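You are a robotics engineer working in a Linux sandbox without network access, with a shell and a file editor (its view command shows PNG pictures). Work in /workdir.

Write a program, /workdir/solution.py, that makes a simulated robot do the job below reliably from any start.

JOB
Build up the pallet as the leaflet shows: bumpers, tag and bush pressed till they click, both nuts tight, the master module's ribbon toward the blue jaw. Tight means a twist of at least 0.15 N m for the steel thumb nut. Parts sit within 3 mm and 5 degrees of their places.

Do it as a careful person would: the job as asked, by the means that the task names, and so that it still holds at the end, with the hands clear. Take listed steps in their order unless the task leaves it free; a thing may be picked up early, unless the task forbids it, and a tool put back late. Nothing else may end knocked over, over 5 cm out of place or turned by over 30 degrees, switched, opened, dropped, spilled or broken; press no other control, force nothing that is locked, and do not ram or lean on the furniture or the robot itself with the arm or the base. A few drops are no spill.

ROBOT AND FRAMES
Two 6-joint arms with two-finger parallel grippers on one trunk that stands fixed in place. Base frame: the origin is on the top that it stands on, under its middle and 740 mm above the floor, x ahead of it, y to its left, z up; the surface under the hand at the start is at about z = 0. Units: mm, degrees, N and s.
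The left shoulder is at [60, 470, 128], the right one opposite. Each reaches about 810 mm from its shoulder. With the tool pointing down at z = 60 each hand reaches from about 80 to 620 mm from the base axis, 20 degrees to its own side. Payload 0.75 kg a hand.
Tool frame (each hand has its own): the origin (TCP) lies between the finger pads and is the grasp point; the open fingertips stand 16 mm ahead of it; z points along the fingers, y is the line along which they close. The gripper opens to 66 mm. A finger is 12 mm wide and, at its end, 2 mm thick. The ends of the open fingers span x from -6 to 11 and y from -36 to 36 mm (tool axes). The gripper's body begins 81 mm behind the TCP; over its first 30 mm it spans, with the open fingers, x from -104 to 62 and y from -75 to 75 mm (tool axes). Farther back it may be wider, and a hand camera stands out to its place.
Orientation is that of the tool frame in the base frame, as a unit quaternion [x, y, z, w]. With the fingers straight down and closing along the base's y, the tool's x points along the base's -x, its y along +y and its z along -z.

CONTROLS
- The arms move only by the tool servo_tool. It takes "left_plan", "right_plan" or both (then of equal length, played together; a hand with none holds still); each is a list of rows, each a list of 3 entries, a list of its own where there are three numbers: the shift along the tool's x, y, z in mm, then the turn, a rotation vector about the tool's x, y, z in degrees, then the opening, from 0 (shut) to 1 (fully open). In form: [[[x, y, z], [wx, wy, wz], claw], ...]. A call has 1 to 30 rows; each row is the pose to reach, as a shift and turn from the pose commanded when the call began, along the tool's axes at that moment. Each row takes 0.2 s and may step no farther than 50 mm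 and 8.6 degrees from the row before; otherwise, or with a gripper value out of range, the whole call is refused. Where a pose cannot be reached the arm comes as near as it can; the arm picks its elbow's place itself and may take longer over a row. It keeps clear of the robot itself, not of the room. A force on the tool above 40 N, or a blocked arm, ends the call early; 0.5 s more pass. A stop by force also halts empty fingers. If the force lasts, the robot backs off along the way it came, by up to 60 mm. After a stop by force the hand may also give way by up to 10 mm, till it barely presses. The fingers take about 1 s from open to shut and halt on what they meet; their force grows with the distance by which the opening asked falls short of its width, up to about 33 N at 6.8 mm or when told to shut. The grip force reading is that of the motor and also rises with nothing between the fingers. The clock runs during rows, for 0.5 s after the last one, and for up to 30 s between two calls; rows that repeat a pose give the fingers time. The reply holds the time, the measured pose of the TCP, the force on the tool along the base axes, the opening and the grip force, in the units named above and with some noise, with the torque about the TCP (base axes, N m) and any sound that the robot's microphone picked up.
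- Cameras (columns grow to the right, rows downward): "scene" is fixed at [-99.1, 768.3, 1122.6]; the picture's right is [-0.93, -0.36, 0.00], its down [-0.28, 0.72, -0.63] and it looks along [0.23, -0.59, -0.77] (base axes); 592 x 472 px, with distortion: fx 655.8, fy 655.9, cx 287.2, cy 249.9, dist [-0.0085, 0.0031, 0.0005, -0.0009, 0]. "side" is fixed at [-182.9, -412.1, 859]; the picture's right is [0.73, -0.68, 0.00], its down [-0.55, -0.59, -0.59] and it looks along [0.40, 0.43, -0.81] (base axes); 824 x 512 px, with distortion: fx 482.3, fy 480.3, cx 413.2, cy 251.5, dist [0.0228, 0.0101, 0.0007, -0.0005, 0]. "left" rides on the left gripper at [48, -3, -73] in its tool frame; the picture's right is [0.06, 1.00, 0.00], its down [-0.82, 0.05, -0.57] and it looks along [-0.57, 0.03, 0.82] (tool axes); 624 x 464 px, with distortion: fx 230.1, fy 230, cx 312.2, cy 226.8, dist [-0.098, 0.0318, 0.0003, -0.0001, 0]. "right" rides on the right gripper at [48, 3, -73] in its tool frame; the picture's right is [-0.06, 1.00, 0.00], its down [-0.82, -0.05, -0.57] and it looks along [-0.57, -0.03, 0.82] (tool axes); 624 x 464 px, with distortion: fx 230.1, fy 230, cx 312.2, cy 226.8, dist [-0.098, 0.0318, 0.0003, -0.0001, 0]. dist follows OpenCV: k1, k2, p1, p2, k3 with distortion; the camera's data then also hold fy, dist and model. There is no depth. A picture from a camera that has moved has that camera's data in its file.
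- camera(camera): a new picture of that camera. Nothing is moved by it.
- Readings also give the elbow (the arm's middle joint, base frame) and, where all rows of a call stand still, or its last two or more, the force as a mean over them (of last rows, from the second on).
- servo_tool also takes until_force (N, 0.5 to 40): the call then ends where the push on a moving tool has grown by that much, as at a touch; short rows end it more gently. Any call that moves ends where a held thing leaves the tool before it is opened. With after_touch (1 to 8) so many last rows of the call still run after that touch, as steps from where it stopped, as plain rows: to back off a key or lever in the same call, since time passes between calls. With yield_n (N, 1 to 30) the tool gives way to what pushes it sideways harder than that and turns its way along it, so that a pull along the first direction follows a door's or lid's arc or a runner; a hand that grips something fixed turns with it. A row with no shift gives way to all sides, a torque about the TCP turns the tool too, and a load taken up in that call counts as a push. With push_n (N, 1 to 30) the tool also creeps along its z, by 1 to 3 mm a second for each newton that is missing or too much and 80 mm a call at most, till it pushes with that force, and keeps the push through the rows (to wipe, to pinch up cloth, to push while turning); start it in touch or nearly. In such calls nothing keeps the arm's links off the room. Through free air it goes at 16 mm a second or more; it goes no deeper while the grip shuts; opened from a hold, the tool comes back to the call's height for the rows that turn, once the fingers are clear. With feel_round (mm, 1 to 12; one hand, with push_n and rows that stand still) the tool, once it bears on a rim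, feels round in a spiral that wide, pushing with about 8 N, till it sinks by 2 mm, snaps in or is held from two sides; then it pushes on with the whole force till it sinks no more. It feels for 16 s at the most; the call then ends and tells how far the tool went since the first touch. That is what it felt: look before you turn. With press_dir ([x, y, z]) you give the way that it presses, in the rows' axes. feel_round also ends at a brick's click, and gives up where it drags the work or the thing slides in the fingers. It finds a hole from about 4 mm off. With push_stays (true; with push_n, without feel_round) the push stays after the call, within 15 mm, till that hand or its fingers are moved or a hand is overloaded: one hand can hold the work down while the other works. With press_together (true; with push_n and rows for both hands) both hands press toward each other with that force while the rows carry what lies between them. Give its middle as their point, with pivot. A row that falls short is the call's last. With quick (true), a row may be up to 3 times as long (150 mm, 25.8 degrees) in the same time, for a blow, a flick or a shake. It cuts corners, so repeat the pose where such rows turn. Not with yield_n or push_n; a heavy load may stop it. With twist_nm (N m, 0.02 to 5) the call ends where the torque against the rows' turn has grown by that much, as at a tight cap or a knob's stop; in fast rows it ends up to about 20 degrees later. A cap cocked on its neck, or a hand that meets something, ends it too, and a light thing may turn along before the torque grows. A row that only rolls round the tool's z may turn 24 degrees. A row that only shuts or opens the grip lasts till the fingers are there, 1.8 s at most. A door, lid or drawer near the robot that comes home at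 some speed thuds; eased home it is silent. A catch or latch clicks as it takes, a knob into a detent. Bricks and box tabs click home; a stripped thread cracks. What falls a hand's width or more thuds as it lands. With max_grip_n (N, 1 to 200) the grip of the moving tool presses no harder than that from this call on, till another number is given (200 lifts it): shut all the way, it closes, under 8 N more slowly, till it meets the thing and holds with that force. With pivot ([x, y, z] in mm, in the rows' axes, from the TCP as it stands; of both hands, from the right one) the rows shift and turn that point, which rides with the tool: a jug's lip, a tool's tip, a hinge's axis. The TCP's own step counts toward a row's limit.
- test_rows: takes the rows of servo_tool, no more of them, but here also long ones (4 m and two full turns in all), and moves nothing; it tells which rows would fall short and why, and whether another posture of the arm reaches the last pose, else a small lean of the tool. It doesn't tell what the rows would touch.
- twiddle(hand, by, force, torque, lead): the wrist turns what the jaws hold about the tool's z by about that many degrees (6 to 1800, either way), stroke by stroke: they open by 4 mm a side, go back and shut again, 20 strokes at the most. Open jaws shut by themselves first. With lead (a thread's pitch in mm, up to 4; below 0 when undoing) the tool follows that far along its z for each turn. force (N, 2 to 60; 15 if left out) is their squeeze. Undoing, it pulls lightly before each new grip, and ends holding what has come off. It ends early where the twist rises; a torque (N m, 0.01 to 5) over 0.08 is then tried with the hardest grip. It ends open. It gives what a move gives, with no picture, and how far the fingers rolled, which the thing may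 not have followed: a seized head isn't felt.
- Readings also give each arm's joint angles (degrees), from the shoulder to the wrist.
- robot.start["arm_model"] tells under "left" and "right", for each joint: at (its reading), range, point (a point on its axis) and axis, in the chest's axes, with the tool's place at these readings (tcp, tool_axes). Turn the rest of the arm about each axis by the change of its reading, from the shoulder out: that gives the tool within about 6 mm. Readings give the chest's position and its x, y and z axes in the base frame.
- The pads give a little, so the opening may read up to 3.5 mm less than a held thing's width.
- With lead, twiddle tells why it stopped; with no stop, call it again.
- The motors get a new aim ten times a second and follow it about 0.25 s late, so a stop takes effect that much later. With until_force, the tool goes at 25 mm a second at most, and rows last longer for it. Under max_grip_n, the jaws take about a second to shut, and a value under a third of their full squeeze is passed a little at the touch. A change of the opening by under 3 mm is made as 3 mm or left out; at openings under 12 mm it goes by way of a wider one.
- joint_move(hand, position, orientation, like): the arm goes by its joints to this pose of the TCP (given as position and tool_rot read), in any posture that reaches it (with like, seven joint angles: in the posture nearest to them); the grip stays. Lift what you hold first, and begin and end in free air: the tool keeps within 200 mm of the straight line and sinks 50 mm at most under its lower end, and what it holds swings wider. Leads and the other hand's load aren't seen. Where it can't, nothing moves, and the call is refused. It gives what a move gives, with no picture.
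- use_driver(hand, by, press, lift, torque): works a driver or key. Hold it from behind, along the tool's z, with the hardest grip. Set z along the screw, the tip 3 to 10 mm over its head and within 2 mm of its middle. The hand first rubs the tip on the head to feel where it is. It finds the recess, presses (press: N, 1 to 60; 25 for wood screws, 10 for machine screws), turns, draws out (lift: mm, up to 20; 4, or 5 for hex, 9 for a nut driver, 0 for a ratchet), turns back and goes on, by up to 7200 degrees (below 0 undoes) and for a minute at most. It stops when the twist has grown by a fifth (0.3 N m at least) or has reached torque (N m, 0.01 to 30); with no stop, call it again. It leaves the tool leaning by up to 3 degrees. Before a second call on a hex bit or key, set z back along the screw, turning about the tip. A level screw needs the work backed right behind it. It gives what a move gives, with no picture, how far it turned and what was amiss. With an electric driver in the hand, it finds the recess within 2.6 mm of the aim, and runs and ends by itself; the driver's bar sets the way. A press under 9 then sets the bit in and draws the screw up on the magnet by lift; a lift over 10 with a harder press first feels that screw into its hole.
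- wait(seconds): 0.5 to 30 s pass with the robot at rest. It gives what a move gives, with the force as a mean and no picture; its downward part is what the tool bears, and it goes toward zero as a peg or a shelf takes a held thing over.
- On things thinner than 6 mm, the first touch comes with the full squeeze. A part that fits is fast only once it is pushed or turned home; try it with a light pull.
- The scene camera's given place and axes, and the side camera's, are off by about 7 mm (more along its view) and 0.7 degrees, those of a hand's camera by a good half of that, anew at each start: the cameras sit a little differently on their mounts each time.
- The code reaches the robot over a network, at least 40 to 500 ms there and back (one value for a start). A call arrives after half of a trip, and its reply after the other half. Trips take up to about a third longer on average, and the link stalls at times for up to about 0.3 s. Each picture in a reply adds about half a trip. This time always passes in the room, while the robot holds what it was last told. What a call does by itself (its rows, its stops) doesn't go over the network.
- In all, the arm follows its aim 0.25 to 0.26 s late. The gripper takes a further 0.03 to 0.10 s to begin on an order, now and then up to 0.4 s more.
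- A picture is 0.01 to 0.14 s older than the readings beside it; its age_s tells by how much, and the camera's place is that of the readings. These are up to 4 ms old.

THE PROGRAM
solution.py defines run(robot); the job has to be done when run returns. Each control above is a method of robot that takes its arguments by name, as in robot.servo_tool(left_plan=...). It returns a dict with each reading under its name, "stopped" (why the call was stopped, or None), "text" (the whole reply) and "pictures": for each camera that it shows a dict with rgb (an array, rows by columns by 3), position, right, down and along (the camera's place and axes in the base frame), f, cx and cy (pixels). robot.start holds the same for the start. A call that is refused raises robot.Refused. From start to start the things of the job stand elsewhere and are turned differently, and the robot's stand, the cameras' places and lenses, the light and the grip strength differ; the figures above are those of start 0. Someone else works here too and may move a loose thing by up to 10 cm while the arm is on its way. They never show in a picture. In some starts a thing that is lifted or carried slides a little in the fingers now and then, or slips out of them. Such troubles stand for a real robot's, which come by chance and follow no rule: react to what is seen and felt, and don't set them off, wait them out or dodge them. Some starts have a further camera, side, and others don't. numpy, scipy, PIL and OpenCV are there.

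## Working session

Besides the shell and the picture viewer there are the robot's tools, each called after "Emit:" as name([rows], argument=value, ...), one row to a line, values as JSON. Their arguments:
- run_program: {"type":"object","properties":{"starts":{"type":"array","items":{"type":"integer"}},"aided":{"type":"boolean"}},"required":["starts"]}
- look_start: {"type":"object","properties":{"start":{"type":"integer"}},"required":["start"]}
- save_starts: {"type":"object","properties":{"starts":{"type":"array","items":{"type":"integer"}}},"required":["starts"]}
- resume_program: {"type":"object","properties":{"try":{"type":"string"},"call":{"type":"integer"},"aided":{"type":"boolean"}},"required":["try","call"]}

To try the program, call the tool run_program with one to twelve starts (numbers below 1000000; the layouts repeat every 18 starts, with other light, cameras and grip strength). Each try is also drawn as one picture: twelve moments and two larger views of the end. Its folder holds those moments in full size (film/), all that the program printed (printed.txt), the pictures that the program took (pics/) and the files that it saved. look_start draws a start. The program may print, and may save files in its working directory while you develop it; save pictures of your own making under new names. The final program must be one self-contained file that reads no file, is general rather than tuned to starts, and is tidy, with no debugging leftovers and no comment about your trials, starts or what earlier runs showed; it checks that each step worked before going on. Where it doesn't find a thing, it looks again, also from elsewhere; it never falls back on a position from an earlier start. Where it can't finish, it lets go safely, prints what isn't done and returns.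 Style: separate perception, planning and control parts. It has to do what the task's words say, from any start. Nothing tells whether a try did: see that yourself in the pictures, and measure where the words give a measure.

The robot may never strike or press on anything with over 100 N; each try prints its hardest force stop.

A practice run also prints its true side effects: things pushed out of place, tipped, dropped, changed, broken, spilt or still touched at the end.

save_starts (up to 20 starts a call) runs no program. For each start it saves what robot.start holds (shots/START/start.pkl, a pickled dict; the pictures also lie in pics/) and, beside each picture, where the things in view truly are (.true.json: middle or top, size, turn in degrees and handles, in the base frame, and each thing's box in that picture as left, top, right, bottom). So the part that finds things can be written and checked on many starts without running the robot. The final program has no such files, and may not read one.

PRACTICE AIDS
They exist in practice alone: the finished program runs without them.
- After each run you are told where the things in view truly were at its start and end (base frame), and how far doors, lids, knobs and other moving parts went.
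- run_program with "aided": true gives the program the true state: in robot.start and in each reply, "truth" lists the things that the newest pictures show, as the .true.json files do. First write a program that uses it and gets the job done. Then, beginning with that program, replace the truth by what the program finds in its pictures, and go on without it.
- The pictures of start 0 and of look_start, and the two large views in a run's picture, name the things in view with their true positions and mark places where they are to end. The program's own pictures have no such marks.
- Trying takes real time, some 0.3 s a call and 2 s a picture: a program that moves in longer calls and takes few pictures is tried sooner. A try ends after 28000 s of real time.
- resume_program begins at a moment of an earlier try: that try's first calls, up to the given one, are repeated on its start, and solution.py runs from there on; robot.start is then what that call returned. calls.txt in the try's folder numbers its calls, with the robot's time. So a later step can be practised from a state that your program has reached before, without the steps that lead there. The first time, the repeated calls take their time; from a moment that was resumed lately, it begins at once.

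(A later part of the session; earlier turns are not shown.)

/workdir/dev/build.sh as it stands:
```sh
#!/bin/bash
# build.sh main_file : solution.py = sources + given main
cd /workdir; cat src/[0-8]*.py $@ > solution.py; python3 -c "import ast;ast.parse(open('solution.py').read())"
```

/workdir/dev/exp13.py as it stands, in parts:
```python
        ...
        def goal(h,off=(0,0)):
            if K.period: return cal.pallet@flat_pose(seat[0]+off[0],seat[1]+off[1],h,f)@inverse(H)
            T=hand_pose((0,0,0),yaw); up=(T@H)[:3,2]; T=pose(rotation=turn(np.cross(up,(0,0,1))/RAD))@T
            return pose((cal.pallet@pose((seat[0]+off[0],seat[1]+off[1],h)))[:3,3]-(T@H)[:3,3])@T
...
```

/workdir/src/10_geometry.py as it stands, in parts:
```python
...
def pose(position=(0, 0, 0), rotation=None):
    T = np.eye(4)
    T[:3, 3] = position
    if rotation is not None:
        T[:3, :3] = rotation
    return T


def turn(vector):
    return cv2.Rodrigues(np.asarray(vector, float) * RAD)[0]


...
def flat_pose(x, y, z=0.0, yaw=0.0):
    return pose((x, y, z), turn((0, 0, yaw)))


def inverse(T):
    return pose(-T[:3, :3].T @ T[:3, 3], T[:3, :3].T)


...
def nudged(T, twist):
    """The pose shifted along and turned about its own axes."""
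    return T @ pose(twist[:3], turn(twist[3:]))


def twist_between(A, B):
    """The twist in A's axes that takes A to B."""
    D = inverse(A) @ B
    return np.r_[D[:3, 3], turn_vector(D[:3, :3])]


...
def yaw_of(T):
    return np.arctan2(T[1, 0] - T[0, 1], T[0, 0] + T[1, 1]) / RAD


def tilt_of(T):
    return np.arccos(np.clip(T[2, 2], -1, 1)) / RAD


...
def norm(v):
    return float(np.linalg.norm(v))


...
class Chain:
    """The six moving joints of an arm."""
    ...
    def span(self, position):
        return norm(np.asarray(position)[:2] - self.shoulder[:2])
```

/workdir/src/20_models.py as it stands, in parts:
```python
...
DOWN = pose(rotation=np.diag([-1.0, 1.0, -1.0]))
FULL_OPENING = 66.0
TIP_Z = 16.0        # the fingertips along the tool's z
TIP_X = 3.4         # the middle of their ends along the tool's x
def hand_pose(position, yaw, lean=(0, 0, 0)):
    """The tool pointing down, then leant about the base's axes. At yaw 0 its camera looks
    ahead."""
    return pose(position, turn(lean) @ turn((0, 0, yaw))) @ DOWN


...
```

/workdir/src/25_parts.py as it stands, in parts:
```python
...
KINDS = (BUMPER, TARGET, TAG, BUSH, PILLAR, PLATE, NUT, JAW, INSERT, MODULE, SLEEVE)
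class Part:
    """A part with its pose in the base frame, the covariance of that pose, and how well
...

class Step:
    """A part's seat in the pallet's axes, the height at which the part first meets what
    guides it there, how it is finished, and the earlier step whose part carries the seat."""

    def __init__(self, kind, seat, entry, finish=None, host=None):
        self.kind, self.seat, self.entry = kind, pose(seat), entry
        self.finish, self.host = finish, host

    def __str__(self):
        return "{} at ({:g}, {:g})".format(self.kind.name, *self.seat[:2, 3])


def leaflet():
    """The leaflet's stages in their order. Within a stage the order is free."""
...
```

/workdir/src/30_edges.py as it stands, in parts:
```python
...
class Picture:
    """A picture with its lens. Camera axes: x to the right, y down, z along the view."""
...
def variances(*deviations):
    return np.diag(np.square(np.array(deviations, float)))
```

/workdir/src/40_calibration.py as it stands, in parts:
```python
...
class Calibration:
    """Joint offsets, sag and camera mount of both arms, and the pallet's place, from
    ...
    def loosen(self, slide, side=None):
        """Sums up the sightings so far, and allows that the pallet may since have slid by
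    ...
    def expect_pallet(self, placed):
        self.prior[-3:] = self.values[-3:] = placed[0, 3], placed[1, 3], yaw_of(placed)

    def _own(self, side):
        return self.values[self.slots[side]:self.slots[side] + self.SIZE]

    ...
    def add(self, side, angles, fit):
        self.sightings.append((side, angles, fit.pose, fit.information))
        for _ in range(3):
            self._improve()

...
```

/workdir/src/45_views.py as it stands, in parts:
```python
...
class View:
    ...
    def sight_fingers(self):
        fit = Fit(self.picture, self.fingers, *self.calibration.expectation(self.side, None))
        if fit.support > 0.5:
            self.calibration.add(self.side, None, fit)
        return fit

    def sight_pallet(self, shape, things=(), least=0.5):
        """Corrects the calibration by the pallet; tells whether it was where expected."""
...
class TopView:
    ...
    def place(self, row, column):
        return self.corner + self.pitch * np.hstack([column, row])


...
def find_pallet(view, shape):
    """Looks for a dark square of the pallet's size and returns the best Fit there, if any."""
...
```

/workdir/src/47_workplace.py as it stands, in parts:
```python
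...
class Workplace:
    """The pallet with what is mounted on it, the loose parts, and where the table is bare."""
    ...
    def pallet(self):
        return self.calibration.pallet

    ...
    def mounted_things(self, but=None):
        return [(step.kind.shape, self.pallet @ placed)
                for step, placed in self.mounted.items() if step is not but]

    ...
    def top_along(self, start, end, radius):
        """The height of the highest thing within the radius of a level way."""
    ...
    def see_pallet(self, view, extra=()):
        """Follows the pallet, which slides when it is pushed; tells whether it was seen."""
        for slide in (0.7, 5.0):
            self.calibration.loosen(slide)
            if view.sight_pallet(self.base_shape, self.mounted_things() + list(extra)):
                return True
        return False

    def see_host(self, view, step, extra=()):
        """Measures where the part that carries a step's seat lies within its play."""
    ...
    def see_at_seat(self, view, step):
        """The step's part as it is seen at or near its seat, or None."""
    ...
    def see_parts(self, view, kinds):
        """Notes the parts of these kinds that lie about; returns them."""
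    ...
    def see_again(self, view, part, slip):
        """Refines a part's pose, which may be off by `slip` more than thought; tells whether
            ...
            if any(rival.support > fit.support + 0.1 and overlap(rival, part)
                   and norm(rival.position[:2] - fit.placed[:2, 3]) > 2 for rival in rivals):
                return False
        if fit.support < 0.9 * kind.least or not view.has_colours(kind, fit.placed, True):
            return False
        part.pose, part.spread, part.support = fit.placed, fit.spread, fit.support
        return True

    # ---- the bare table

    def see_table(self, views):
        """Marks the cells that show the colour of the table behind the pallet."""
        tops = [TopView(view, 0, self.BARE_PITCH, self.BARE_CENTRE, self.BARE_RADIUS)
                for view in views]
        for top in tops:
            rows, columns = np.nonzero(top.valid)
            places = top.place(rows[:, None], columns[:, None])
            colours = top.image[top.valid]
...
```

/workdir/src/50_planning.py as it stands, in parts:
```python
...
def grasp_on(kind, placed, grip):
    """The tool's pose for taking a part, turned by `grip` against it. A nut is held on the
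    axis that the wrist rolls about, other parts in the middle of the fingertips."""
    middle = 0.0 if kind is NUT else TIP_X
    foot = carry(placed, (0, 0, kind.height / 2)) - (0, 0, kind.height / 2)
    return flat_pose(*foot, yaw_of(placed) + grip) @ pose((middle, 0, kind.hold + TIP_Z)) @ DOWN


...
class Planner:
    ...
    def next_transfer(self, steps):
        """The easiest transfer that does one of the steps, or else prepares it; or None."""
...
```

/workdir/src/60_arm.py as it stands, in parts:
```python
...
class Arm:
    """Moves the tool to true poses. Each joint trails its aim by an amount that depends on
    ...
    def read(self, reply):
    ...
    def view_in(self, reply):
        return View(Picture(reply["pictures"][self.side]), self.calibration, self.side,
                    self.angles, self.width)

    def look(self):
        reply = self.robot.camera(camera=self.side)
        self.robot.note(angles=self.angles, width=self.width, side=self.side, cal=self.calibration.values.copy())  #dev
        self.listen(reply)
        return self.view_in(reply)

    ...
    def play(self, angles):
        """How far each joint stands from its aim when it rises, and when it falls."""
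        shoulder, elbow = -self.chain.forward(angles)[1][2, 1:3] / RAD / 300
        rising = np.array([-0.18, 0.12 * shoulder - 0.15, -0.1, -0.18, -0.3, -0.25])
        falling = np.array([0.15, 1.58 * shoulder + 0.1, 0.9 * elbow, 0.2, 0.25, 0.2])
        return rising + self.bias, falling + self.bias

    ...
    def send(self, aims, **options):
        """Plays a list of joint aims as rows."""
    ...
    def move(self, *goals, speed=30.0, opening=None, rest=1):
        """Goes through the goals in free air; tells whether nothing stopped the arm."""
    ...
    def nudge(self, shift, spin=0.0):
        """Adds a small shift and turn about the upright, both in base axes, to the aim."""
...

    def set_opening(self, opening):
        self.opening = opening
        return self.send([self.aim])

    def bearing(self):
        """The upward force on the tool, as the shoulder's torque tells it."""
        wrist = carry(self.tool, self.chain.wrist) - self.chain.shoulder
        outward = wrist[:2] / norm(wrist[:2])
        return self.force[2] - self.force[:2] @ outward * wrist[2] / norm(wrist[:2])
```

View /tmp/a.png

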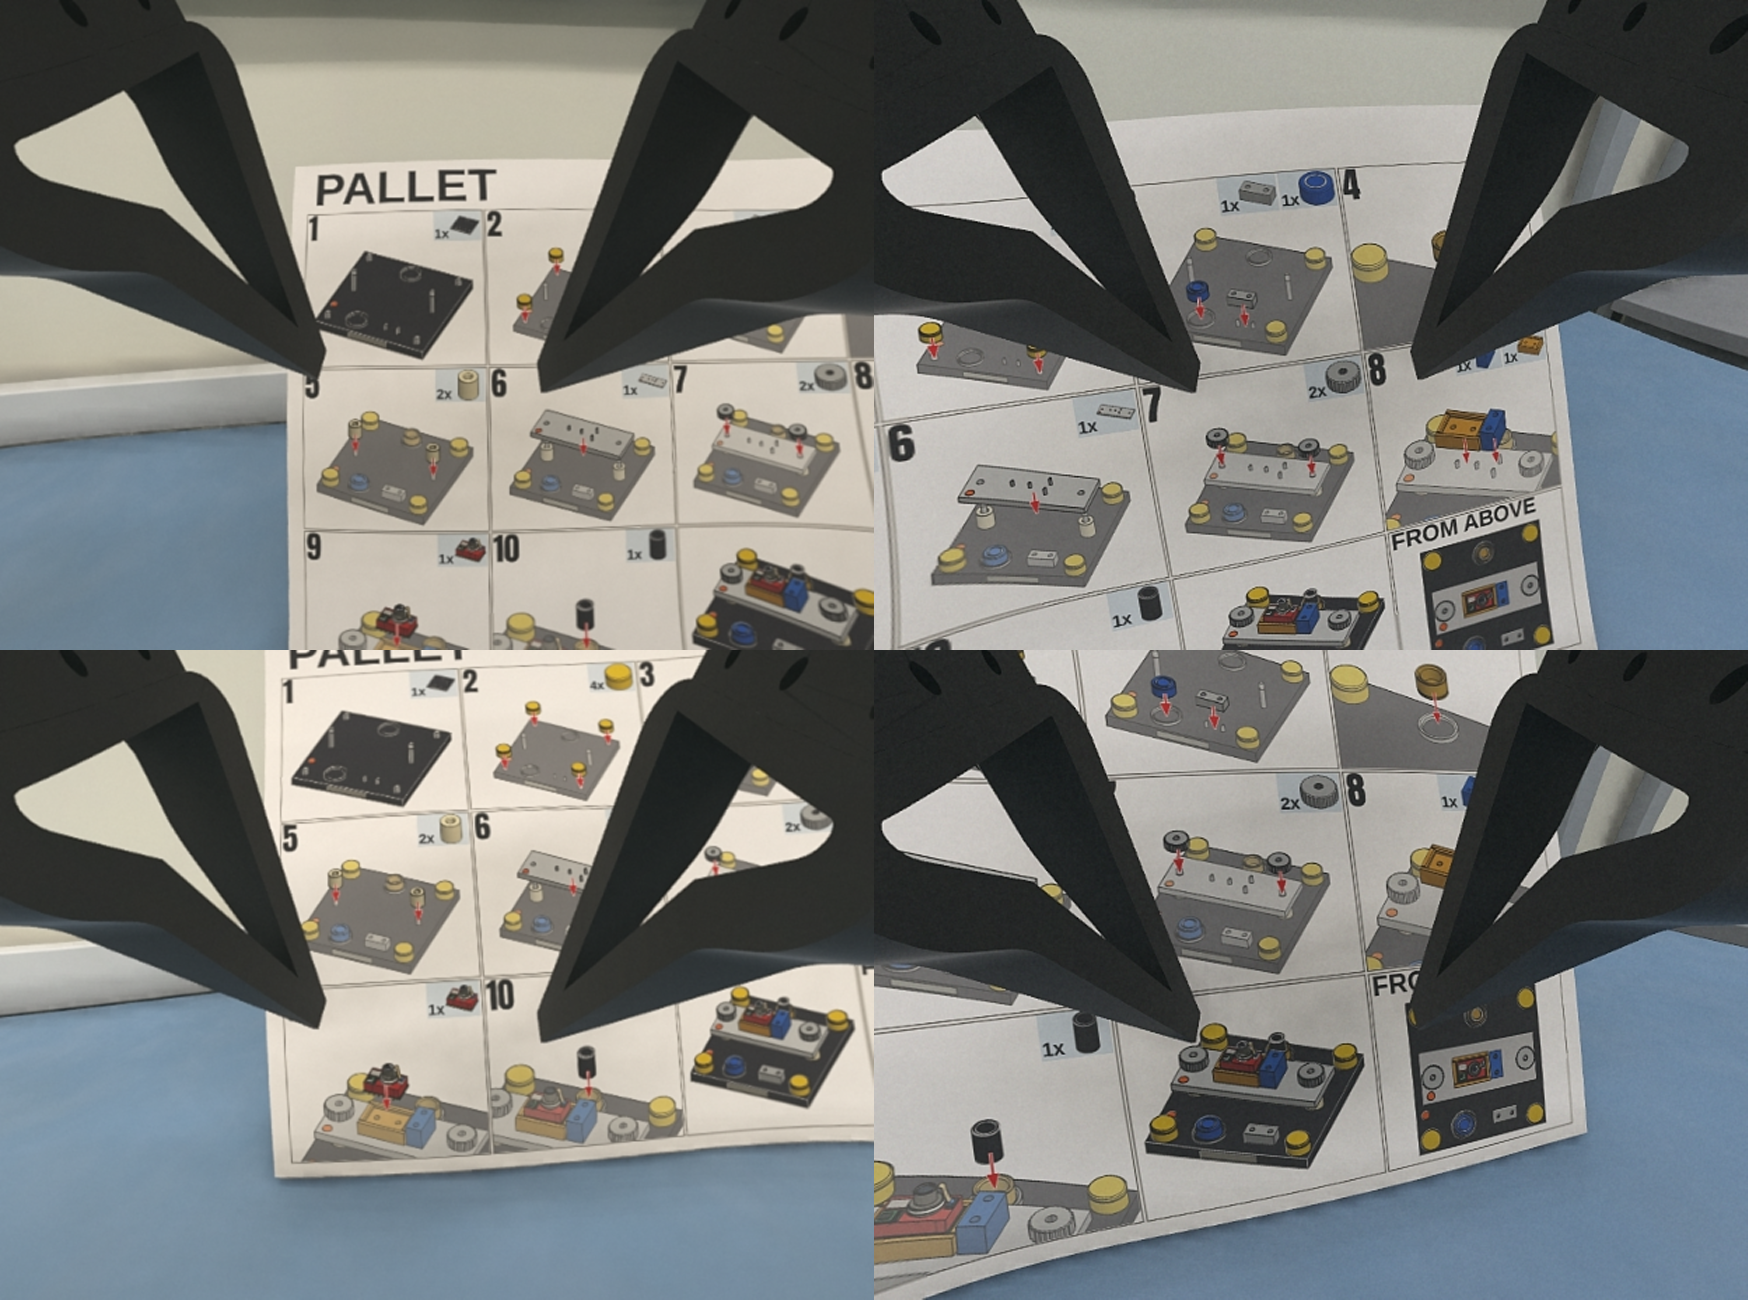

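```bash
cd /workdir; python3 - <<'E'
s=open('src/47_workplace.py').read()
s=s.replace('''    # ---- the bare table
''','''    def see_held(self, view, held):
        """Measures how a part lies in the fingers; tells whether it is seen there."""
        kind, things = held.kind, self.mounted_things()
        spin = 0.7 if kind.period else 0.1
        fits = [view.fit(kind.shape, view.tool @ held.squared(), spread, things)
                for spread in (variances(0.9, 0.4, 0.9, 0.8, 2.5, spin),
                               variances(3, 0.5, 3, 1.2, 10, spin))]
        fit = fits[1] if fits[1].support > fits[0].support + 0.06 else fits[0]
        trace("held", [f.support for f in fits], fit.count, twist_between(view.tool @ held.meant, fit.placed))  #dev
        if fit.support < 0.7 * kind.least:
            return False
        held.pose = inverse(view.tool) @ fit.placed
        return True

    # ---- the bare table
''')
open('src/47_workplace.py','w').write(s)
s=open('src/25_parts.py').read()
s=s.replace('''class Step:
''','''class Held:
    """A part between the fingers: its pose in the tool's axes, as meant and as it is."""

    def __init__(self, kind, meant, actual):
        self.kind, self.meant, self.pose = kind, meant, actual
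        self.pose = self.squared()

    def squared(self):
        """The pose, with the part flat against the fingers and midway between them."""
        return nudged(self.meant, twist_between(self.meant, self.pose) * (1, 0, 1, 0, 1, 0))


class Step:
''')
open('src/25_parts.py','w').write(s)
s=open('src/60_arm.py').read()
s=s.replace('''    def set_opening(self, opening):''','''    def relax(self):
        """Stops pressing on whatever the tool touches."""
        self.aim, pressing = self.angles - np.mean(self.play(self.angles), axis=0), self.aim
        self.aim, eased = pressing, self.aim
        return self.send([eased])

    def set_opening(self, opening):''').replace('''        self.aim, pressing = self.angles - np.mean(self.play(self.angles), axis=0), self.aim
        self.aim, eased = pressing, self.aim
        return self.send([eased])
''','''        return self.send([self.angles - np.mean(self.play(self.angles), axis=0)])
''')
open('src/60_arm.py','w').write(s)
E
cat > src/70_hand.py <<'E'


# ======================================================================================
# Control: what a hand does with parts
# ======================================================================================

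class Setback(Exception):
    """Something went other than planned; what was under way has to be begun afresh."""


def raised(T, by):
    return pose((0, 0, by)) @ T


class Hand:
    CLEARANCE = 18.0        # between what is carried and what it passes over
    STIFFNESS = 2.0         # of the arm against a push from below, N per mm
    OFFSETS = ((0, 0), (0, 0), (1.1, 0), (-1.1, 0), (0, 1.1), (0, -1.1), (0, 0), (2, 0), (-2, 0))

    def __init__(self, arm, workplace):
        self.arm, self.workplace = arm, workplace
        self.held = None
        self.unloaded = 0.0     # what the arm reads as its bearing in free air

    # ---- moving

    def checked(self, done):
        if self.held and self.arm.width < self.held.kind.width - 5:
            kind, self.held = self.held.kind, None
            raise Setback("the {} slipped out of the fingers".format(kind.name))
        if not done:
            raise Setback("the arm was stopped: {}".format(self.arm.reply["stopped"]))

    def go(self, *goals, **options):
        self.checked(self.arm.move(*goals, **options))
        self.unloaded = self.arm.bearing()

    def travel(self, goal, opening=None):
        """Goes up, across and down, clear of all that lies on the way."""
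        start, hanging, radius = self.arm.tool, TIP_Z, 55.0
        if self.held:
            hanging, radius = self.held.pose[2, 3] + 2, max(radius, self.held.kind.radius + 15)
        level = self.workplace.top_along(start[:3, 3], goal[:3, 3], radius)
        level += hanging + self.CLEARANCE
        if start[2, 3] < level - 4:
            self.go(raised(start, level - start[2, 3]), speed=20, rest=0)
        over = raised(goal, max(level - goal[2, 3], 0))
        self.go(over, speed=36, opening=opening)
        if level > goal[2, 3]:
            self.go(goal, speed=20)

    def load(self):
        return self.arm.bearing() - self.unloaded

    def miss(self, goal):
        """The shift and the turn about the upright from the goal to the held part, or to
        the tool if none is held."""
        here = self.arm.tool @ self.held.pose if self.held else self.arm.tool
        return here[:3, 3] - goal[:3, 3], yaw_of(here @ inverse(goal))

    def lower(self, goal, most, stride=2.5, patience=3):
        """Steps down to the goal, steering towards it and pressing with about `most` newtons
        at most; ends at a click, too. Returns how far above the goal it ended."""
        sounds = len(self.arm.sounds)
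        for _ in range(30):
            (x, y, height), spin = self.miss(goal)
            spare = most - self.load()
            patience -= spare < 1.5
            trace("  low", np.r_[x, y, height, spin], self.load(), self.arm.tool[2, 3] - self.arm.calibration.tool(self.arm.side, self.arm.aim)[2, 3], self.arm.sounds[sounds:])  #dev
            if height < 0.4 or patience < 0 or self.clicked(sounds):
                break
            down = min(stride, height + 0.6, max(spare / self.STIFFNESS, -1))
            self.checked(self.arm.nudge((-x, -y, -down), -spin))
        return self.miss(goal)[0][2]

    def clicked(self, since):
        return any("snap" in sound for sound in self.arm.sounds[since:])

    # ---- taking and letting go

    def confirm(self, part, slip):
        view = self.arm.look()
        if not self.workplace.see_again(view, part, slip):
            self.workplace.loose.remove(part)
            self.workplace.see_parts(view, [part.kind])
            raise Setback("the {} isn't where it was seen".format(part.kind.name))

    def pick(self, transfer):
        part, kind = transfer.part, transfer.part.kind
        turned = flat_pose(0, 0, 0, transfer.source_turn)

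        def grasp(height=0.0):
            return raised(grasp_on(kind, part.pose @ turned, transfer.grip), height)

        opening = min(kind.width + PICK_GAP, FULL_OPENING)
        self.travel(grasp(60), opening)
        self.confirm(part, 4.0)
        self.go(grasp(kind.height - kind.hold + 8))
        self.confirm(part, 1.0)
        self.go(grasp(2.5), speed=10)
        self.lower(grasp(), 5, patience=0)
        self.arm.set_opening(0)
        trace("closed", self.arm.width, twist_between(grasp(), self.arm.tool))  #dev
        self.workplace.loose.remove(part)
        if not -4.5 < self.arm.width - kind.width < 2:
            self.arm.set_opening(opening)
            raise Setback("the fingers didn't close on the {}".format(kind.name))
        self.held = Held(kind, inverse(grasp_on(kind, np.eye(4), transfer.grip)),
                         inverse(self.arm.tool) @ part.pose @ turned)

    def let_go(self):
        kind, self.held = self.held.kind, None
        self.arm.relax()
        self.arm.set_opening(min(kind.width + RELEASE_GAP, FULL_OPENING))
        self.go(raised(self.arm.tool, kind.height + 18), speed=12)

    def holding_at(self, goal, height=0.0):
        """The tool's pose that puts the held part at this height over the goal."""
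        return raised(goal, height) @ inverse(self.held.pose)

    def set_down(self, spot):
        kind = self.held.kind
        self.travel(self.holding_at(spot, 25))
        self.workplace.see_held(self.arm.look(), self.held)
        self.go(self.holding_at(spot, 9), speed=8)
        self.lower(raised(spot, -15), 5, patience=0)
        part = Part(kind, self.arm.tool @ self.held.pose, variances(1, 1, 1, 1, 1, 1), 1.0)
        self.workplace.loose.append(part)
        self.let_go()

    # ---- mounting

    def look_at(self, step):
        """Measures the held part, the pallet and the step's seat in one picture."""
        view, workplace, in_hand = self.arm.look(), self.workplace, []
        if self.held:
            if not workplace.see_held(view, self.held):
                raise Setback("the {} doesn't lie right in the fingers".format(step.kind.name))
            in_hand = [(self.held.kind.shape, view.tool @ self.held.pose)]
        if not workplace.see_pallet(view, in_hand):
            raise Setback("the pallet isn't where it was seen")
        if step.host:
            workplace.see_host(view, step, in_hand)
        return view

    def insert(self, step, seat_turn):
        """Brings the held part onto its guides and down to its seat."""
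        def seat(x=0.0, y=0.0):
            return self.workplace.seat(step) @ flat_pose(0, 0, 0, seat_turn) @ pose((x, y, 0))

        entry = step.entry - step.seat[2, 3]
        self.travel(self.holding_at(seat(), entry + 22))
        self.workplace.calibration.loosen(0, self.arm.side)
        self.look_at(step)
        for offset in self.OFFSETS:
            self.go(self.holding_at(seat(*offset), entry + 11), speed=12)
            self.go(self.holding_at(seat(*offset), entry + 4), speed=5)
            self.look_at(step)
            depth = min(entry, 4.0)
            if self.lower(raised(seat(*offset), entry - depth), 7) < depth - 2.2:
                break
            self.arm.relax()
            self.go(raised(self.arm.tool, 8), speed=8)
        else:
            raise Setback("the {} doesn't go in".format(step))
        self.lower(raised(seat(*offset), -6), 18 if step.finish == "click" else 6, 4.0, 1)

    def press(self, step, most):
        """Presses on the top of a part with both fingertips."""
        kind = step.kind
        top = self.workplace.seat(step)
        top = flat_pose(*top[:3, 3], yaw_of(self.arm.tool @ DOWN))
        top = top @ pose((TIP_X, 0, kind.height + TIP_Z)) @ DOWN
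        self.go(raised(top, 14), opening=kind.width - 5, rest=4)
        self.go(raised(top, 6), speed=5)
        self.lower(raised(top, -8), most, 3.0, 1)
        self.arm.relax()
        self.go(raised(self.arm.tool, 25), speed=12, opening=kind.width + RELEASE_GAP)

    def screw(self, step):
        raise NotImplementedError
E
cat > src/80_builder.py <<'E'


# ======================================================================================
# The job
# ======================================================================================

SIDES = {"left": 1, "right": -1}


class Builder:
    ATTEMPTS = 8        # setbacks allowed within one stage

    def __init__(self, robot):
        start = robot.start
        chest = np.array(start["chest position"], float)
        chains = {side: Chain(start["arm_model"][side], chest) for side in SIDES}
        mounts = {}
        for side in SIDES:
            rotation = Rotation.from_quat(start[side + "_tool_rot"]).as_matrix()
            tool = pose(start[side + "_position"], rotation)
            mounts[side] = inverse(tool) @ Picture(start["pictures"][side]).given
        self.calibration = Calibration(chains, mounts)
        self.workplace = Workplace(self.calibration)
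        self.planner = Planner(self.workplace, chains)
        self.hands = {side: Hand(Arm(robot, side, chains[side], self.calibration), self.workplace)
                      for side in SIDES}
        self.out = set(SIDES)       # the hands that aren't parked
        self.stages = leaflet()
        self.done = set()

    # ---- the two hands

    def park(self, side):
        hand = self.hands[side]
        hand.travel(hand_pose((280, 430 * SIDES[side], 170), 0))
        self.out.discard(side)

    def hand(self, side):
        """A hand, with the other one out of its way."""
        for other in self.out - {side}:
            self.park(other)
        self.out.add(side)
        return self.hands[side]

    def view_from(self, side, goal):
        hand = self.hand(side)
        hand.travel(goal, FULL_OPENING)
        return hand.arm.look()

    # ---- finding the pallet and the parts

    def locate_pallet(self, first_views):
        def views():
            yield from first_views
            for y in (40, -40, 150, -150):
                yield self.view_from("left" if y > 0 else "right", hand_pose((260, y, 200), 0))

        for view in views():
            fit = find_pallet(view, self.workplace.base_shape)
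            if fit:
                return fit.placed
        raise Setback("the pallet isn't to be seen")

    def calibrate(self, side):
        """Looks at the pallet from several sides, to learn where the hand truly is."""
        chain, centre = self.hands[side].arm.chain, self.workplace.pallet[:3, 3]
        heading = chain.heading(centre)
        out, across, up = turn((0, 0, heading)).T
        centre = centre - out * max(chain.span(centre) - 500, 0)
        views = []
        for reach, height, roll, lean in ((10, 150, 0, 0 * out), (-60, 130, 0, -20 * across),
                                          (0, 110, 90, 18 * out), (10, 100, -90, -18 * out),
                                          (-20, 100, 150 * SIDES[side], 5 * across)):
            view = self.view_from(side, hand_pose(centre + reach * out + height * up,
                                                  heading + roll, lean))
            if views and view.sight_pallet(self.workplace.base_shape):
                views.append(view)
                continue
            fit = find_pallet(view, self.workplace.base_shape)
            if fit:
                self.calibration.add(side, view.angles, fit)
                views.append(view)
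        trace("calibrated", side, len(views), self.calibration._own(side), self.calibration.values[-3:])  #dev
        if len(views) < 3:
            raise Setback("the {} hand doesn't see the pallet".format(side))
        return views

    def survey(self, side):
        """Notes the parts that lie on one side of the pallet."""
        x, y = self.workplace.pallet[:2, 3]
        view = self.view_from(side, hand_pose((x + 10, y + 290 * SIDES[side], 190), 0))
        found = self.workplace.see_parts(view, KINDS)
        if found:
            x, y, _ = np.median([part.position for part in found], axis=0)
            self.workplace.see_parts(self.view_from(side, hand_pose((x + 15, y, 130), 0)), KINDS)

    def get_bearings(self, start):
        views = [hand.arm.view_in(start) for hand in self.hands.values()]
        for view in views:
            view.sight_fingers()
        self.calibration.expect_pallet(self.locate_pallet(views))
        views = []
        for side in SIDES:
            views += self.calibrate(side)
            self.survey(side)
        self.workplace.see_table(views)
        trace("loose", [(p.kind.name[-6:], p.position, p.support) for p in self.workplace.loose])  #dev

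    def search(self, kind):
        """Looks for a part of this kind, first where the hands are, then all over the table."""
        def views():
            for side in list(self.out):
                x, y, _ = self.hands[side].arm.tool[:3, 3]
                yield self.view_from(side, hand_pose((x, y, 140), 0))
            for y in (300, 150, 450, 0, -150, -300, -450):
                for x in (200, 340):
                    yield self.view_from("left" if y >= 0 else "right", hand_pose((x, y, 150), 0))

        if not any(self.workplace.see_parts(view, [kind]) for view in views()):
            raise Setback("no {} is to be seen".format(kind.name))

    # ---- building

    def mount(self, hand, transfer):
        step, sounds = transfer.step, len(hand.arm.sounds)
        hand.insert(step, transfer.seat_turn)
        if step.finish == "screw":
            hand.screw(step)
        else:
            hand.let_go()
        self.inspect(hand, step)
        for most in (30, 34, 34):
            if step.finish != "click" or hand.clicked(sounds):
                self.done.add(step)
                return
            hand.press(step, most)
            self.inspect(hand, step)
        raise Setback("the {} doesn't click".format(step))

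    def inspect(self, hand, step):
        """Checks that a step's part sits in its place."""
        workplace = self.workplace
        workplace.mounted.setdefault(step, inverse(workplace.pallet) @ workplace.seat(step))
        view = hand.look_at(step)
        part = workplace.see_at_seat(view, step)
        checkpoint("truth", hand, step)  #dev
        if part:
            off = twist_between(workplace.seat(step), part.pose)
            if norm(off[:2]) < 2.5 and off[2] < 3 and tilt_of(part.pose) < 5:
                workplace.mount(step, part.pose)
                return
            workplace.loose.append(part)
        del workplace.mounted[step]
        raise Setback("the {} doesn't sit in its place".format(step))

    def advance(self, steps):
        """Mounts the part of one of these steps, or brings one within reach."""
        transfer = self.planner.next_transfer(steps)
        if transfer is None:
            self.search(steps[0].kind)
            return
        trace("=====", transfer.side, transfer.step or ("relay", transfer.spot[:2, 3]), transfer.part.position, transfer.cost)  #dev
        hand = self.hand(transfer.side)
        origin = transfer.part.pose @ flat_pose(0, 0, 0, transfer.source_turn)
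        hand.pick(transfer)
        try:
            if transfer.step:
                self.mount(hand, transfer)
            else:
                hand.set_down(transfer.spot)
        except Setback:
            if hand.held:
                hand.set_down(origin)
            raise

    def build(self):
        for stage in self.stages:
            for _ in range(self.ATTEMPTS + 2 * len(stage)):
                steps = [step for step in stage if step not in self.done]
                if not steps:
                    break
                checkpoint("state", self)  #dev
                try:
                    self.advance(steps)
                except Setback as setback:
                    print("Trying again:", setback)
            if not self.done.issuperset(stage):
                raise Setback("too many setbacks")

    def withdraw(self):
        for side in list(self.out):
            self.park(side)


def run(robot):
    builder = Builder(robot)
    try:
        builder.get_bearings(robot.start)
        builder.build()
    except (Setback, robot.Refused) as setback:
        print("Giving up:", setback)
    builder.withdraw()
    left = [str(step) for stage in builder.stages for step in stage if step not in builder.done]
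    print("Not done: " + ", ".join(left) if left else "The pallet is built up.")
E
cat > dev/harness.py <<'E'


import pickle, time, io, base64, zlib, traceback
np.set_printoptions(precision=1, suppress=True, linewidth=250)
ROBOT = None
def fmt(a):
    if isinstance(a, (float, np.floating)): return '%.2f' % a
    if isinstance(a, np.ndarray): return '[' + ' '.join('%.1f' % v for v in a.ravel()) + ']'
    if isinstance(a, (list, tuple)): return '(' + ' '.join(fmt(v) for v in a) + ')' if len(a) else ''
    return str(a)
def trace(*a):
    if ROBOT is not None and hasattr(ROBOT, 'log'):
        ROBOT.lines.append('%d %s' % (ROBOT.n, ' '.join(fmt(v) for v in a)))
def extra_keys(r):
    return {k: v for k, v in r.items() if not k.startswith(('left_', 'right_', 'chest', 'left j', 'right j')) and k not in ('text', 'pictures', 'truth', 'time') and v is not None}
def things(r):
    t = r.get('truth') or []
    return t['things'] if isinstance(t, dict) else t
class Logged:
    def __init__(s, robot, n=0):
        s.r = robot; s.start = robot.start; s.Refused = robot.Refused; s.log = []; s.lines = []; s.n = n; s.truth = []
    def __getattr__(s, name):
        f = getattr(s.r, name)
        def g(**k):
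            s.n += 1
            r = f(**k); light = dict(r)
            light['pictures'] = {c: {a: b for a, b in p.items() if a != 'rgb'} for c, p in (r.get('pictures') or {}).items()}
            s.log.append(dict(n=s.n, call=name, args=k, reply=light))
            if name == 'camera': s.truth = things(r)
            e = {a: b for a, b in extra_keys(r).items() if a != 'heard' or 'snap' not in str(b)}
            if e and name != 'camera': trace('REPLY', name, e)
            return r
        return g
    def note(s, **k): s.log[-1].update(k)
    def save(s):
        pickle.dump(s.log, open('log.pkl', 'wb')); open('trace.txt', 'w').write('\n'.join(s.lines) + '\n')
def dump_state(b):
    steps = [t for st in b.stages for t in st]
    class P(pickle.Pickler):
        def persistent_id(s, o):
            if o is ROBOT: return ('robot',)
            if o is b.stages: return ('stages',)
            if isinstance(o, Kind): return ('kind', o.name)
            if isinstance(o, Step): return ('step', steps.index(o))
            if o is b.workplace.base_shape: return ('base',)
            if isinstance(o, type) and globals().get(o.__name__) is o: return ('class', o.__name__)
    f = io.BytesIO(); P(f).dump(b); return f.getvalue()
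def load_state(data, robot):
    stages = leaflet(); steps = [t for st in stages for t in st]
    class U(pickle.Unpickler):
        def persistent_load(s, p):
            return {'robot': lambda: robot, 'stages': lambda: stages, 'kind': lambda: [k for k in KINDS if k.name == p[1]][0],
                    'step': lambda: steps[p[1]], 'base': pallet_shape, 'class': lambda: globals()[p[1]]}[p[0]]()
    return U(io.BytesIO(data)).load()
STATES = {}
def checkpoint(what, *a):
    if what == 'state':
        STATES[ROBOT.n] = zlib.compress(dump_state(a[0])); trace('STATE')
    elif ROBOT.truth:
        hand, step = a; p = hand.workplace.seat(step)[:3, 3]
        c = [t for t in ROBOT.truth if t['name'] == step.kind.name]
        if c:
            t = min(c, key=lambda t: norm(np.array(t['centre'][:2]) - p[:2]))
            trace('TRUTH', np.array(t['centre'][:2]) - p[:2], t['foot_top_z'], t['tilt'], t['yaw'])
RESUME = None
def experiment(builder): builder.build()
real_run = run
def run(robot):
    global ROBOT
    ROBOT = Logged(robot, RESUME[0] if RESUME else 0)
    try:
        if RESUME:
            b = load_state(zlib.decompress(base64.b64decode(RESUME[1])), ROBOT)
            try: experiment(b)
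            except Setback as e: print('Giving up', e)
            b.withdraw(); print('done', len(b.done))
        else: real_run(ROBOT)
    except Exception:
        trace(traceback.format_exc()); print(traceback.format_exc()[-600:])
    finally:
        ROBOT.save(); pickle.dump(STATES, open('states.pkl', 'wb'))
import builtins
def print(*a):
    trace('PRINT', *a); builtins.print(*a)
E
cat > dev/resume.py <<'E'
import sys,pickle,base64,subprocess
d,n=sys.argv[1],int(sys.argv[2]); S=pickle.load(open(f'/workdir/runs/{d}/states.pkl','rb'))
open('/tmp/resume_part.py','w').write('\nRESUME=(%d,%r)\n'%(n,base64.b64encode(S[n]).decode()))
subprocess.run(['/workdir/dev/build.sh','dev/harness.py','/tmp/resume_part.py']+sys.argv[3:])
E
python3 - <<'E'
import pickle
s=pickle.load(open('/workdir/shots/0/start.pkl','rb')); print(s.keys()); print(s['chest position'])
E
head -12 runs/015_start102/calls.txt | cut -c1-200; dev/build.sh dev/harness.py
```

```text
dict_keys(['stopped', 'text', 'time', 'left_position', 'left_tool_rot', 'left_wrist_force', 'left_torque', 'left_gripper_width', 'left_gripper_force', 'left_joint angles', 'left_elbow', 'right_position', 'right_tool_rot', 'right_wrist_force', 'right_torque', 'right_gripper_width', 'right_gripper_force', 'right_joint angles', 'right_elbow', 'chest position', 'chest axes', 'pictures', 'arm_model'])
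[0.1, 0.1, 127.9]
1 3.3 s servo_tool
2 7.1 s servo_tool
3 7.1 s camera
4 9.9 s servo_tool
5 10.0 s camera
6 14.5 s servo_tool
7 14.6 s camera
8 21.4 s servo_tool
9 22.6 s servo_tool
10 22.6 s camera
11 29.4 s servo_tool
12 31.5 s servo_tool
```

Emit:
run_program(starts=[0,1], aided=true)

```text
start 0: the program ran to its end; ended at 807 s after 601 calls; force stops 0; side effects: none; picture: runs/016_start0/film.png
truly, at the start (base frame, mm): switch target middle [201.0, -188.0, 10.0], turned 17.0 degrees; spacer pillar middle [269.0, 376.0, 14.0], turned -70.0 degrees; spacer pillar middle [249.0, -346.0, 14.0], turned -73.0 degrees; nest plate middle [352.0, 331.0, 13.0], turned -70.0 degrees; nest insert middle [269.0, -183.0, 11.0], turned -73.0 degrees; jaw block middle [290.0, -249.0, 15.0], turned -73.0 degrees; master module middle [310.0, -313.0, 18.0], turned 107.0 degrees; lens sleeve middle [313.0, 254.0, 16.0], turned -70.0 degrees; corner bumper middle [208.0, 354.0, 11.0], turned -70.0 degrees; corner bumper middle [187.0, -365.0, 11.0], turned -73.0 degrees; corner bumper middle [228.0, 299.0, 11.0], turned -70.0 degrees; corner bumper middle [170.0, -309.0, 11.0], turned -73.0 degrees; steel thumb nut middle [289.0, 320.0, 12.0], turned -70.0 degrees; steel thumb nut middle [232.0, -288.0, 12.0], turned -73.0 degrees; data tag middle [249.0, 241.0, 11.0], turned -70.0 degrees; sleeve bush middle [152.0, -250.0, 11.0], turned -73.0 degrees
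truly, at the end (base frame, mm): switch target middle [216.0, -25.0, 20.0], turned 89.0 degrees; spacer pillar middle [269.0, 376.0, 14.0], turned -70.0 degrees; spacer pillar middle [249.0, -345.0, 14.0], turned -73.0 degrees; nest plate middle [352.0, 331.0, 13.0], turned -70.0 degrees; nest insert middle [269.0, -182.0, 11.0], turned -73.0 degrees; jaw block middle [290.0, -249.0, 15.0], turned -73.0 degrees; master module middle [310.0, -313.0, 18.0], turned 107.0 degrees; lens sleeve middle [313.0, 254.0, 16.0], turned -70.0 degrees; corner bumper middle [341.0, 66.0, 21.0], turned -72.0 degrees; corner bumper middle [208.0, -65.0, 21.0], turned 106.0 degrees; corner bumper middle [209.0, 67.0, 21.0], turned -103.0 degrees; corner bumper middle [340.0, -66.0, 21.0], turned -74.0 degrees; steel thumb nut middle [289.0, 320.0, 12.0], turned -70.0 degrees; steel thumb nut middle [232.0, -288.0, 12.0], turned -73.0 degrees; data tag middle [217.0, 27.0, 21.0], turned -87.0 degrees; sleeve bush middle [333.0, 0.0, 21.0], turned -73.0 degrees
Trying again: the sleeve bush at (0, 58) doesn't click
Trying again: no sleeve bush is to be seen
Trying again: no sleeve bush is to be seen
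Trying again: no sleeve bush is to be seen
Trying again: no sleeve bush is to be seen
Trying again: no sleeve bush is to be seen
Trying again: no sleeve bush is to be seen
Trying again: no sleeve bush is to be seen
Trying again: no sleeve bush is to be seen
Giving up: too many setbacks
Not done: sleeve bush at (0, 58), spacer pillar at (-58, 0), spacer pillar at (58, 0), nest plate at (0, 0), steel thumb nut at (-58, 0), steel thumb nut at (58, 0), nest insert at (-11.75, 0), jaw block at (19.25, 0), master module at (-11.75, 0), lens sleeve at (0, 58)

start 1: the program ran to its end; ended at 908 s after 708 calls; force stops 1, the hardest at 40 N; side effects: pl nut is still touched; picture: runs/016_start1/film.png
truly, at the start (base frame, mm): switch target middle [217.0, -113.0, 10.0], turned 13.0 degrees; spacer pillar middle [289.0, 414.0, 14.0], turned -92.0 degrees; spacer pillar middle [253.0, -274.0, 14.0], turned -77.0 degrees; nest plate middle [350.0, 342.0, 13.0], turned -92.0 degrees; nest insert middle [286.0, -113.0, 11.0], turned -77.0 degrees; jaw block middle [301.0, -182.0, 15.0], turned -77.0 degrees; master module middle [316.0, -247.0, 18.0], turned 103.0 degrees; lens sleeve middle [285.0, 284.0, 16.0], turned -92.0 degrees; corner bumper middle [224.0, 416.0, 11.0], turned -92.0 degrees; corner bumper middle [190.0, -288.0, 11.0], turned -77.0 degrees; corner bumper middle [222.0, 358.0, 11.0], turned -92.0 degrees; corner bumper middle [177.0, -232.0, 11.0], turned -77.0 degrees; steel thumb nut middle [287.0, 354.0, 12.0], turned -92.0 degrees; steel thumb nut middle [240.0, -216.0, 12.0], turned -77.0 degrees; data tag middle [220.0, 296.0, 11.0], turned -92.0 degrees; sleeve bush middle [164.0, -171.0, 11.0], turned -77.0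 degrees
truly, at the end (base frame, mm): switch target middle [222.0, 279.0, 27.0], turned 84.0 degrees; spacer pillar middle [288.0, 356.0, 29.0], turned -99.0 degrees; spacer pillar middle [276.0, 241.0, 33.0], turned -84.0 degrees; nest plate middle [282.0, 299.0, 49.0], turned -96.0 degrees; nest insert middle [286.0, -113.0, 11.0], turned -77.0 degrees; jaw block middle [301.0, -182.0, 15.0], turned -77.0 degrees; master module middle [315.0, -247.0, 18.0], turned 102.0 degrees; lens sleeve middle [290.0, 385.0, 16.0], turned -80.0 degrees; corner bumper middle [209.0, 239.0, 30.0], turned -113.0 degrees; corner bumper middle [341.0, 226.0, 30.0], turned -84.0 degrees; corner bumper middle [354.0, 357.0, 26.0], turned -98.0 degrees; corner bumper middle [223.0, 371.0, 26.0], turned 37.0 degrees; steel thumb nut middle [281.0, 429.0, 171.0], turned 165.0 degrees; steel thumb nut middle [241.0, -214.0, 12.0], turned -78.0 degrees; data tag middle [227.0, 330.0, 26.0], turned -113.0 degrees; sleeve bush middle [339.0, 292.0, 28.0], turned -68.0 degrees
Trying again: the arm was stopped: stopped in row 5 (left hand): the force on the tool passed its limit at 40 N (the readings are from after the stop); the commanded pose is now the measured one
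Trying again: the pallet isn't where it was seen
Trying again: the pallet isn't where it was seen
Trying again: the pallet isn't where it was seen
Trying again: the pallet isn't where it was seen
Trying again: the pallet isn't where it was seen
Trying again: the pallet isn't where it was seen
Trying again: the pallet isn't where it was seen
Trying again: the pallet isn't where it was seen
Trying again: the pallet isn't where it was seen
Trying again: the pallet isn't where it was seen
Trying again: the pallet isn't where it was seen
Giving up: too many setbacks
Not done: steel thumb nut at (-58, 0), steel thumb nut at (58, 0), nest insert at (-11.75, 0), jaw block at (19.25, 0), master module at (-11.75, 0), lens sleeve at (0, 58)
```

```bash
cd /workdir; grep -v '^[0-9]* found\|STATE' runs/016_start0/trace.txt | cut -c1-200 | sed -n '1,75p'; echo ...; grep -n "=====" runs/016_start0/trace.txt
```

```text
13 calibrated left 5 [1.6 0.6 -0.5 -5.9 -1.8 -0.4 -0.1 0.2 -2.5 -2.8 2.5 0.0 0.1 0.0] [284.5 4.0 -90.0]
29 calibrated right 5 [-1.5 -0.2 0.1 2.2 2.2 4.4 -0.0 -0.1 -1.1 -3.5 0.2 -0.2 0.2 0.3] [273.7 -1.1 -91.2]
33 loose ((insert [265.6 -183.7 3.5] 0.96) ( block [285.1 -251.0 3.6] 0.95) (target [196.8 -187.3 2.0] 0.94) (pillar [242.9 -347.2 2.4] 0.89) (mb nut [226.3 -289.7 -1.7] 0.88) (module [304.0 -315.9 2.
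33 ===== left corner bumper at (-66, 66) [216.5 359.7 2.9] 10.59
36 again corner bumper 0.84 70 [-2.6 -3.8 -0.1 -0.2 0.4 -0.0]
38 again corner bumper 0.81 98 [0.3 -0.5 0.8 0.3 -0.2 0.0]
39   low [-0.8 -0.5 2.6 0.2] 0.00 4.98 
40   low [0.1 0.0 -0.1 0.1] -0.33 4.75 
41 closed 22.60 [-0.2 0.2 0.5 -0.2 0.3 -0.1]
44 held (0.84 0.84) 88 [-0.7 0.1 0.7 0.1 0.2 0.0]
47 held (0.86 0.86) 88 [-0.8 0.1 1.0 0.1 0.1 -0.0]
47   low [0.9 -0.7 10.0 0.2] 0.00 10.24 
48   low [0.6 -1.0 8.2 0.2] -0.64 10.95 
49   low [-1.1 0.3 3.8 0.1] -0.99 8.99 
50   low [-0.8 0.2 1.3 0.1] 2.55 8.99 
51   low [-0.4 0.2 -3.1 0.1] 0.00 6.52 
51   low [-0.4 0.2 7.9 0.1] 0.00 6.52 
52   low [0.0 -0.3 7.1 0.1] 3.28 9.73 
53   low [0.0 -0.3 6.9 -0.1] 9.27 13.51 
54   low [0.1 -0.4 6.7 -0.3] 18.03 17.21 
55   low [0.1 -0.2 5.8 -0.2] 16.95 16.28 (snap)
59 at seat ((0.90 62 [0.1 -0.2 0.2 -0.1 -0.2 0.0]) (0.92 84 [0.2 -0.1 0.5 0.3 -0.3 0.0]))
59 TRUTH [-0.8 2.7] (14.00 28.00) 0 -72.00
59 ===== left corner bumper at (-66, -66) [236.0 304.6 1.1] 10.90
62 again corner bumper 0.84 71 [-2.7 -5.3 2.2 -0.2 -0.7 -0.0]
64 again corner bumper 0.78 98 [-0.0 -0.5 -0.1 -0.1 0.4 0.0]
65   low [0.3 0.8 0.6 0.1] 0.00 4.87 
66   low [-0.5 0.7 -0.4 0.1] -0.69 5.11 
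67 closed 22.60 [0.2 0.1 0.6 -0.1 0.1 -0.1]
70 held (0.80 0.81) 86 [0.2 0.2 1.4 0.5 -2.4 0.0]
73 held (0.82 0.81) 86 [-0.1 0.2 1.4 0.6 0.4 0.0]
73   low [3.1 -3.4 8.5 0.2] -0.00 3.70 
74   low [3.1 -5.8 7.9 0.3] -1.17 5.55 
75   low [0.1 0.3 0.1 0.1] -4.47 0.22 
75   low [0.1 0.3 11.1 0.1] -4.47 0.22 
76   low [-0.3 -0.0 9.3 -0.2] -2.95 2.34 
77   low [-0.0 -0.1 7.6 -0.1] -0.94 4.61 
78   low [-0.2 -0.4 6.6 0.0] 6.38 7.52 
79   low [0.4 -0.5 5.9 0.1] 8.12 10.81 (snap)
83 at seat ((0.89 85 [0.1 0.1 0.6 0.2 -0.2 -0.0]) (0.90 85 [0.1 0.2 0.7 0.1 -0.3 -0.0]))
83 TRUTH [-0.7 -0.6] (14.00 28.00) 0 -102.00
105 ===== right corner bumper at (66, 66) [163.9 -310.8 1.7] 8.07
107 again corner bumper 0.87 69 [0.9 0.8 0.7 0.7 -0.2 -0.0]
109 again corner bumper 0.90 98 [0.2 0.2 0.9 -0.3 0.0 -0.0]
110   low [0.3 0.1 2.2 0.3] 0.00 3.82 
111   low [-0.5 -0.9 -0.1 0.3] 0.58 4.00 
112 closed 22.90 [-0.4 -0.9 0.7 0.0 -0.3 -0.3]
115 held (0.90 0.91) 90 [-0.7 0.0 1.1 -0.2 1.0 0.0]
118 held (0.91 0.91) 90 [-0.8 0.0 1.2 -0.2 1.1 0.0]
118   low [-1.1 0.0 6.6 -0.1] 0.00 3.49 
119   low [-1.4 -0.1 5.4 -0.1] 1.08 4.78 
120   low [-0.0 -0.7 2.2 -0.0] 0.58 4.08 
121   low [-0.0 -0.2 -0.8 -0.1] 1.01 3.52 
121   low [-0.0 -0.2 10.2 -0.1] 1.01 3.52 
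122   low [0.1 0.4 7.6 -0.1] 2.05 5.00 
123   low [0.1 0.5 7.2 -0.1] 13.65 8.58 
124   low [0.2 0.6 7.1 -0.0] 14.94 10.63 
125   low [0.1 0.6 7.1 0.3] 16.06 12.14 
126   low [0.1 0.6 7.1 0.4] 15.38 13.05 
127   low [0.1 0.7 7.1 0.4] 16.37 14.35 
128   low [-0.1 0.4 6.1 0.0] 16.47 14.18 (snap)
132 at seat ((0.92 81 [-0.1 -0.3 0.3 -0.8 0.6 -0.0]) (0.90 84 [-0.2 -0.4 0.5 -1.0 0.8 -0.0]))
132 TRUTH [1.8 2.1] (14.00 28.00) 0 -74.00
132 ===== right corner bumper at (66, -66) [180.1 -367.3 1.7] 17.16
134 again corner bumper 0.88 70 [1.2 2.6 1.5 0.3 0.2 0.0]
136 again corner bumper 0.91 98 [-0.5 -0.1 0.4 0.0 -0.1 -0.0]
137   low [-0.2 0.4 1.7 0.1] 0.00 3.07 
138   low [-0.6 0.2 -0.4 -0.1] -0.68 3.26 
139 closed 22.90 [0.2 0.3 0.7 -0.3 0.2 0.4]
143 held (0.80 0.80) 87 [0.1 -0.0 0.6 -0.8 0.6 -0.0]
146 held (0.86 0.86) 88 [0.2 -0.0 0.6 -0.7 0.6 0.0]
146   low [-1.0 -0.5 8.7 0.0] 0.00 3.82 
147   low [-1.0 -0.7 6.8 0.1] -0.39 4.42 
148   low [-0.3 -0.3 2.6 0.1] -0.65 2.73 
149   low [0.1 0.4 1.0 0.0] 0.85 3.61 
...
9:33 ===== left corner bumper at (-66, 66) [216.5 359.7 2.9] 10.59
30:59 ===== left corner bumper at (-66, -66) [236.0 304.6 1.1] 10.90
60:105 ===== right corner bumper at (66, 66) [163.9 -310.8 1.7] 8.07
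83:132 ===== right corner bumper at (66, -66) [180.1 -367.3 1.7] 17.16
105:159 ===== right switch target at (26, -58) [196.8 -187.3 2.0] 18.56
124:184 ===== left data tag at (-26, -58) [257.5 246.4 2.9] 9.66
156:234 ===== right sleeve bush at (0, 58) [146.9 -249.5 1.8] 10.35
```

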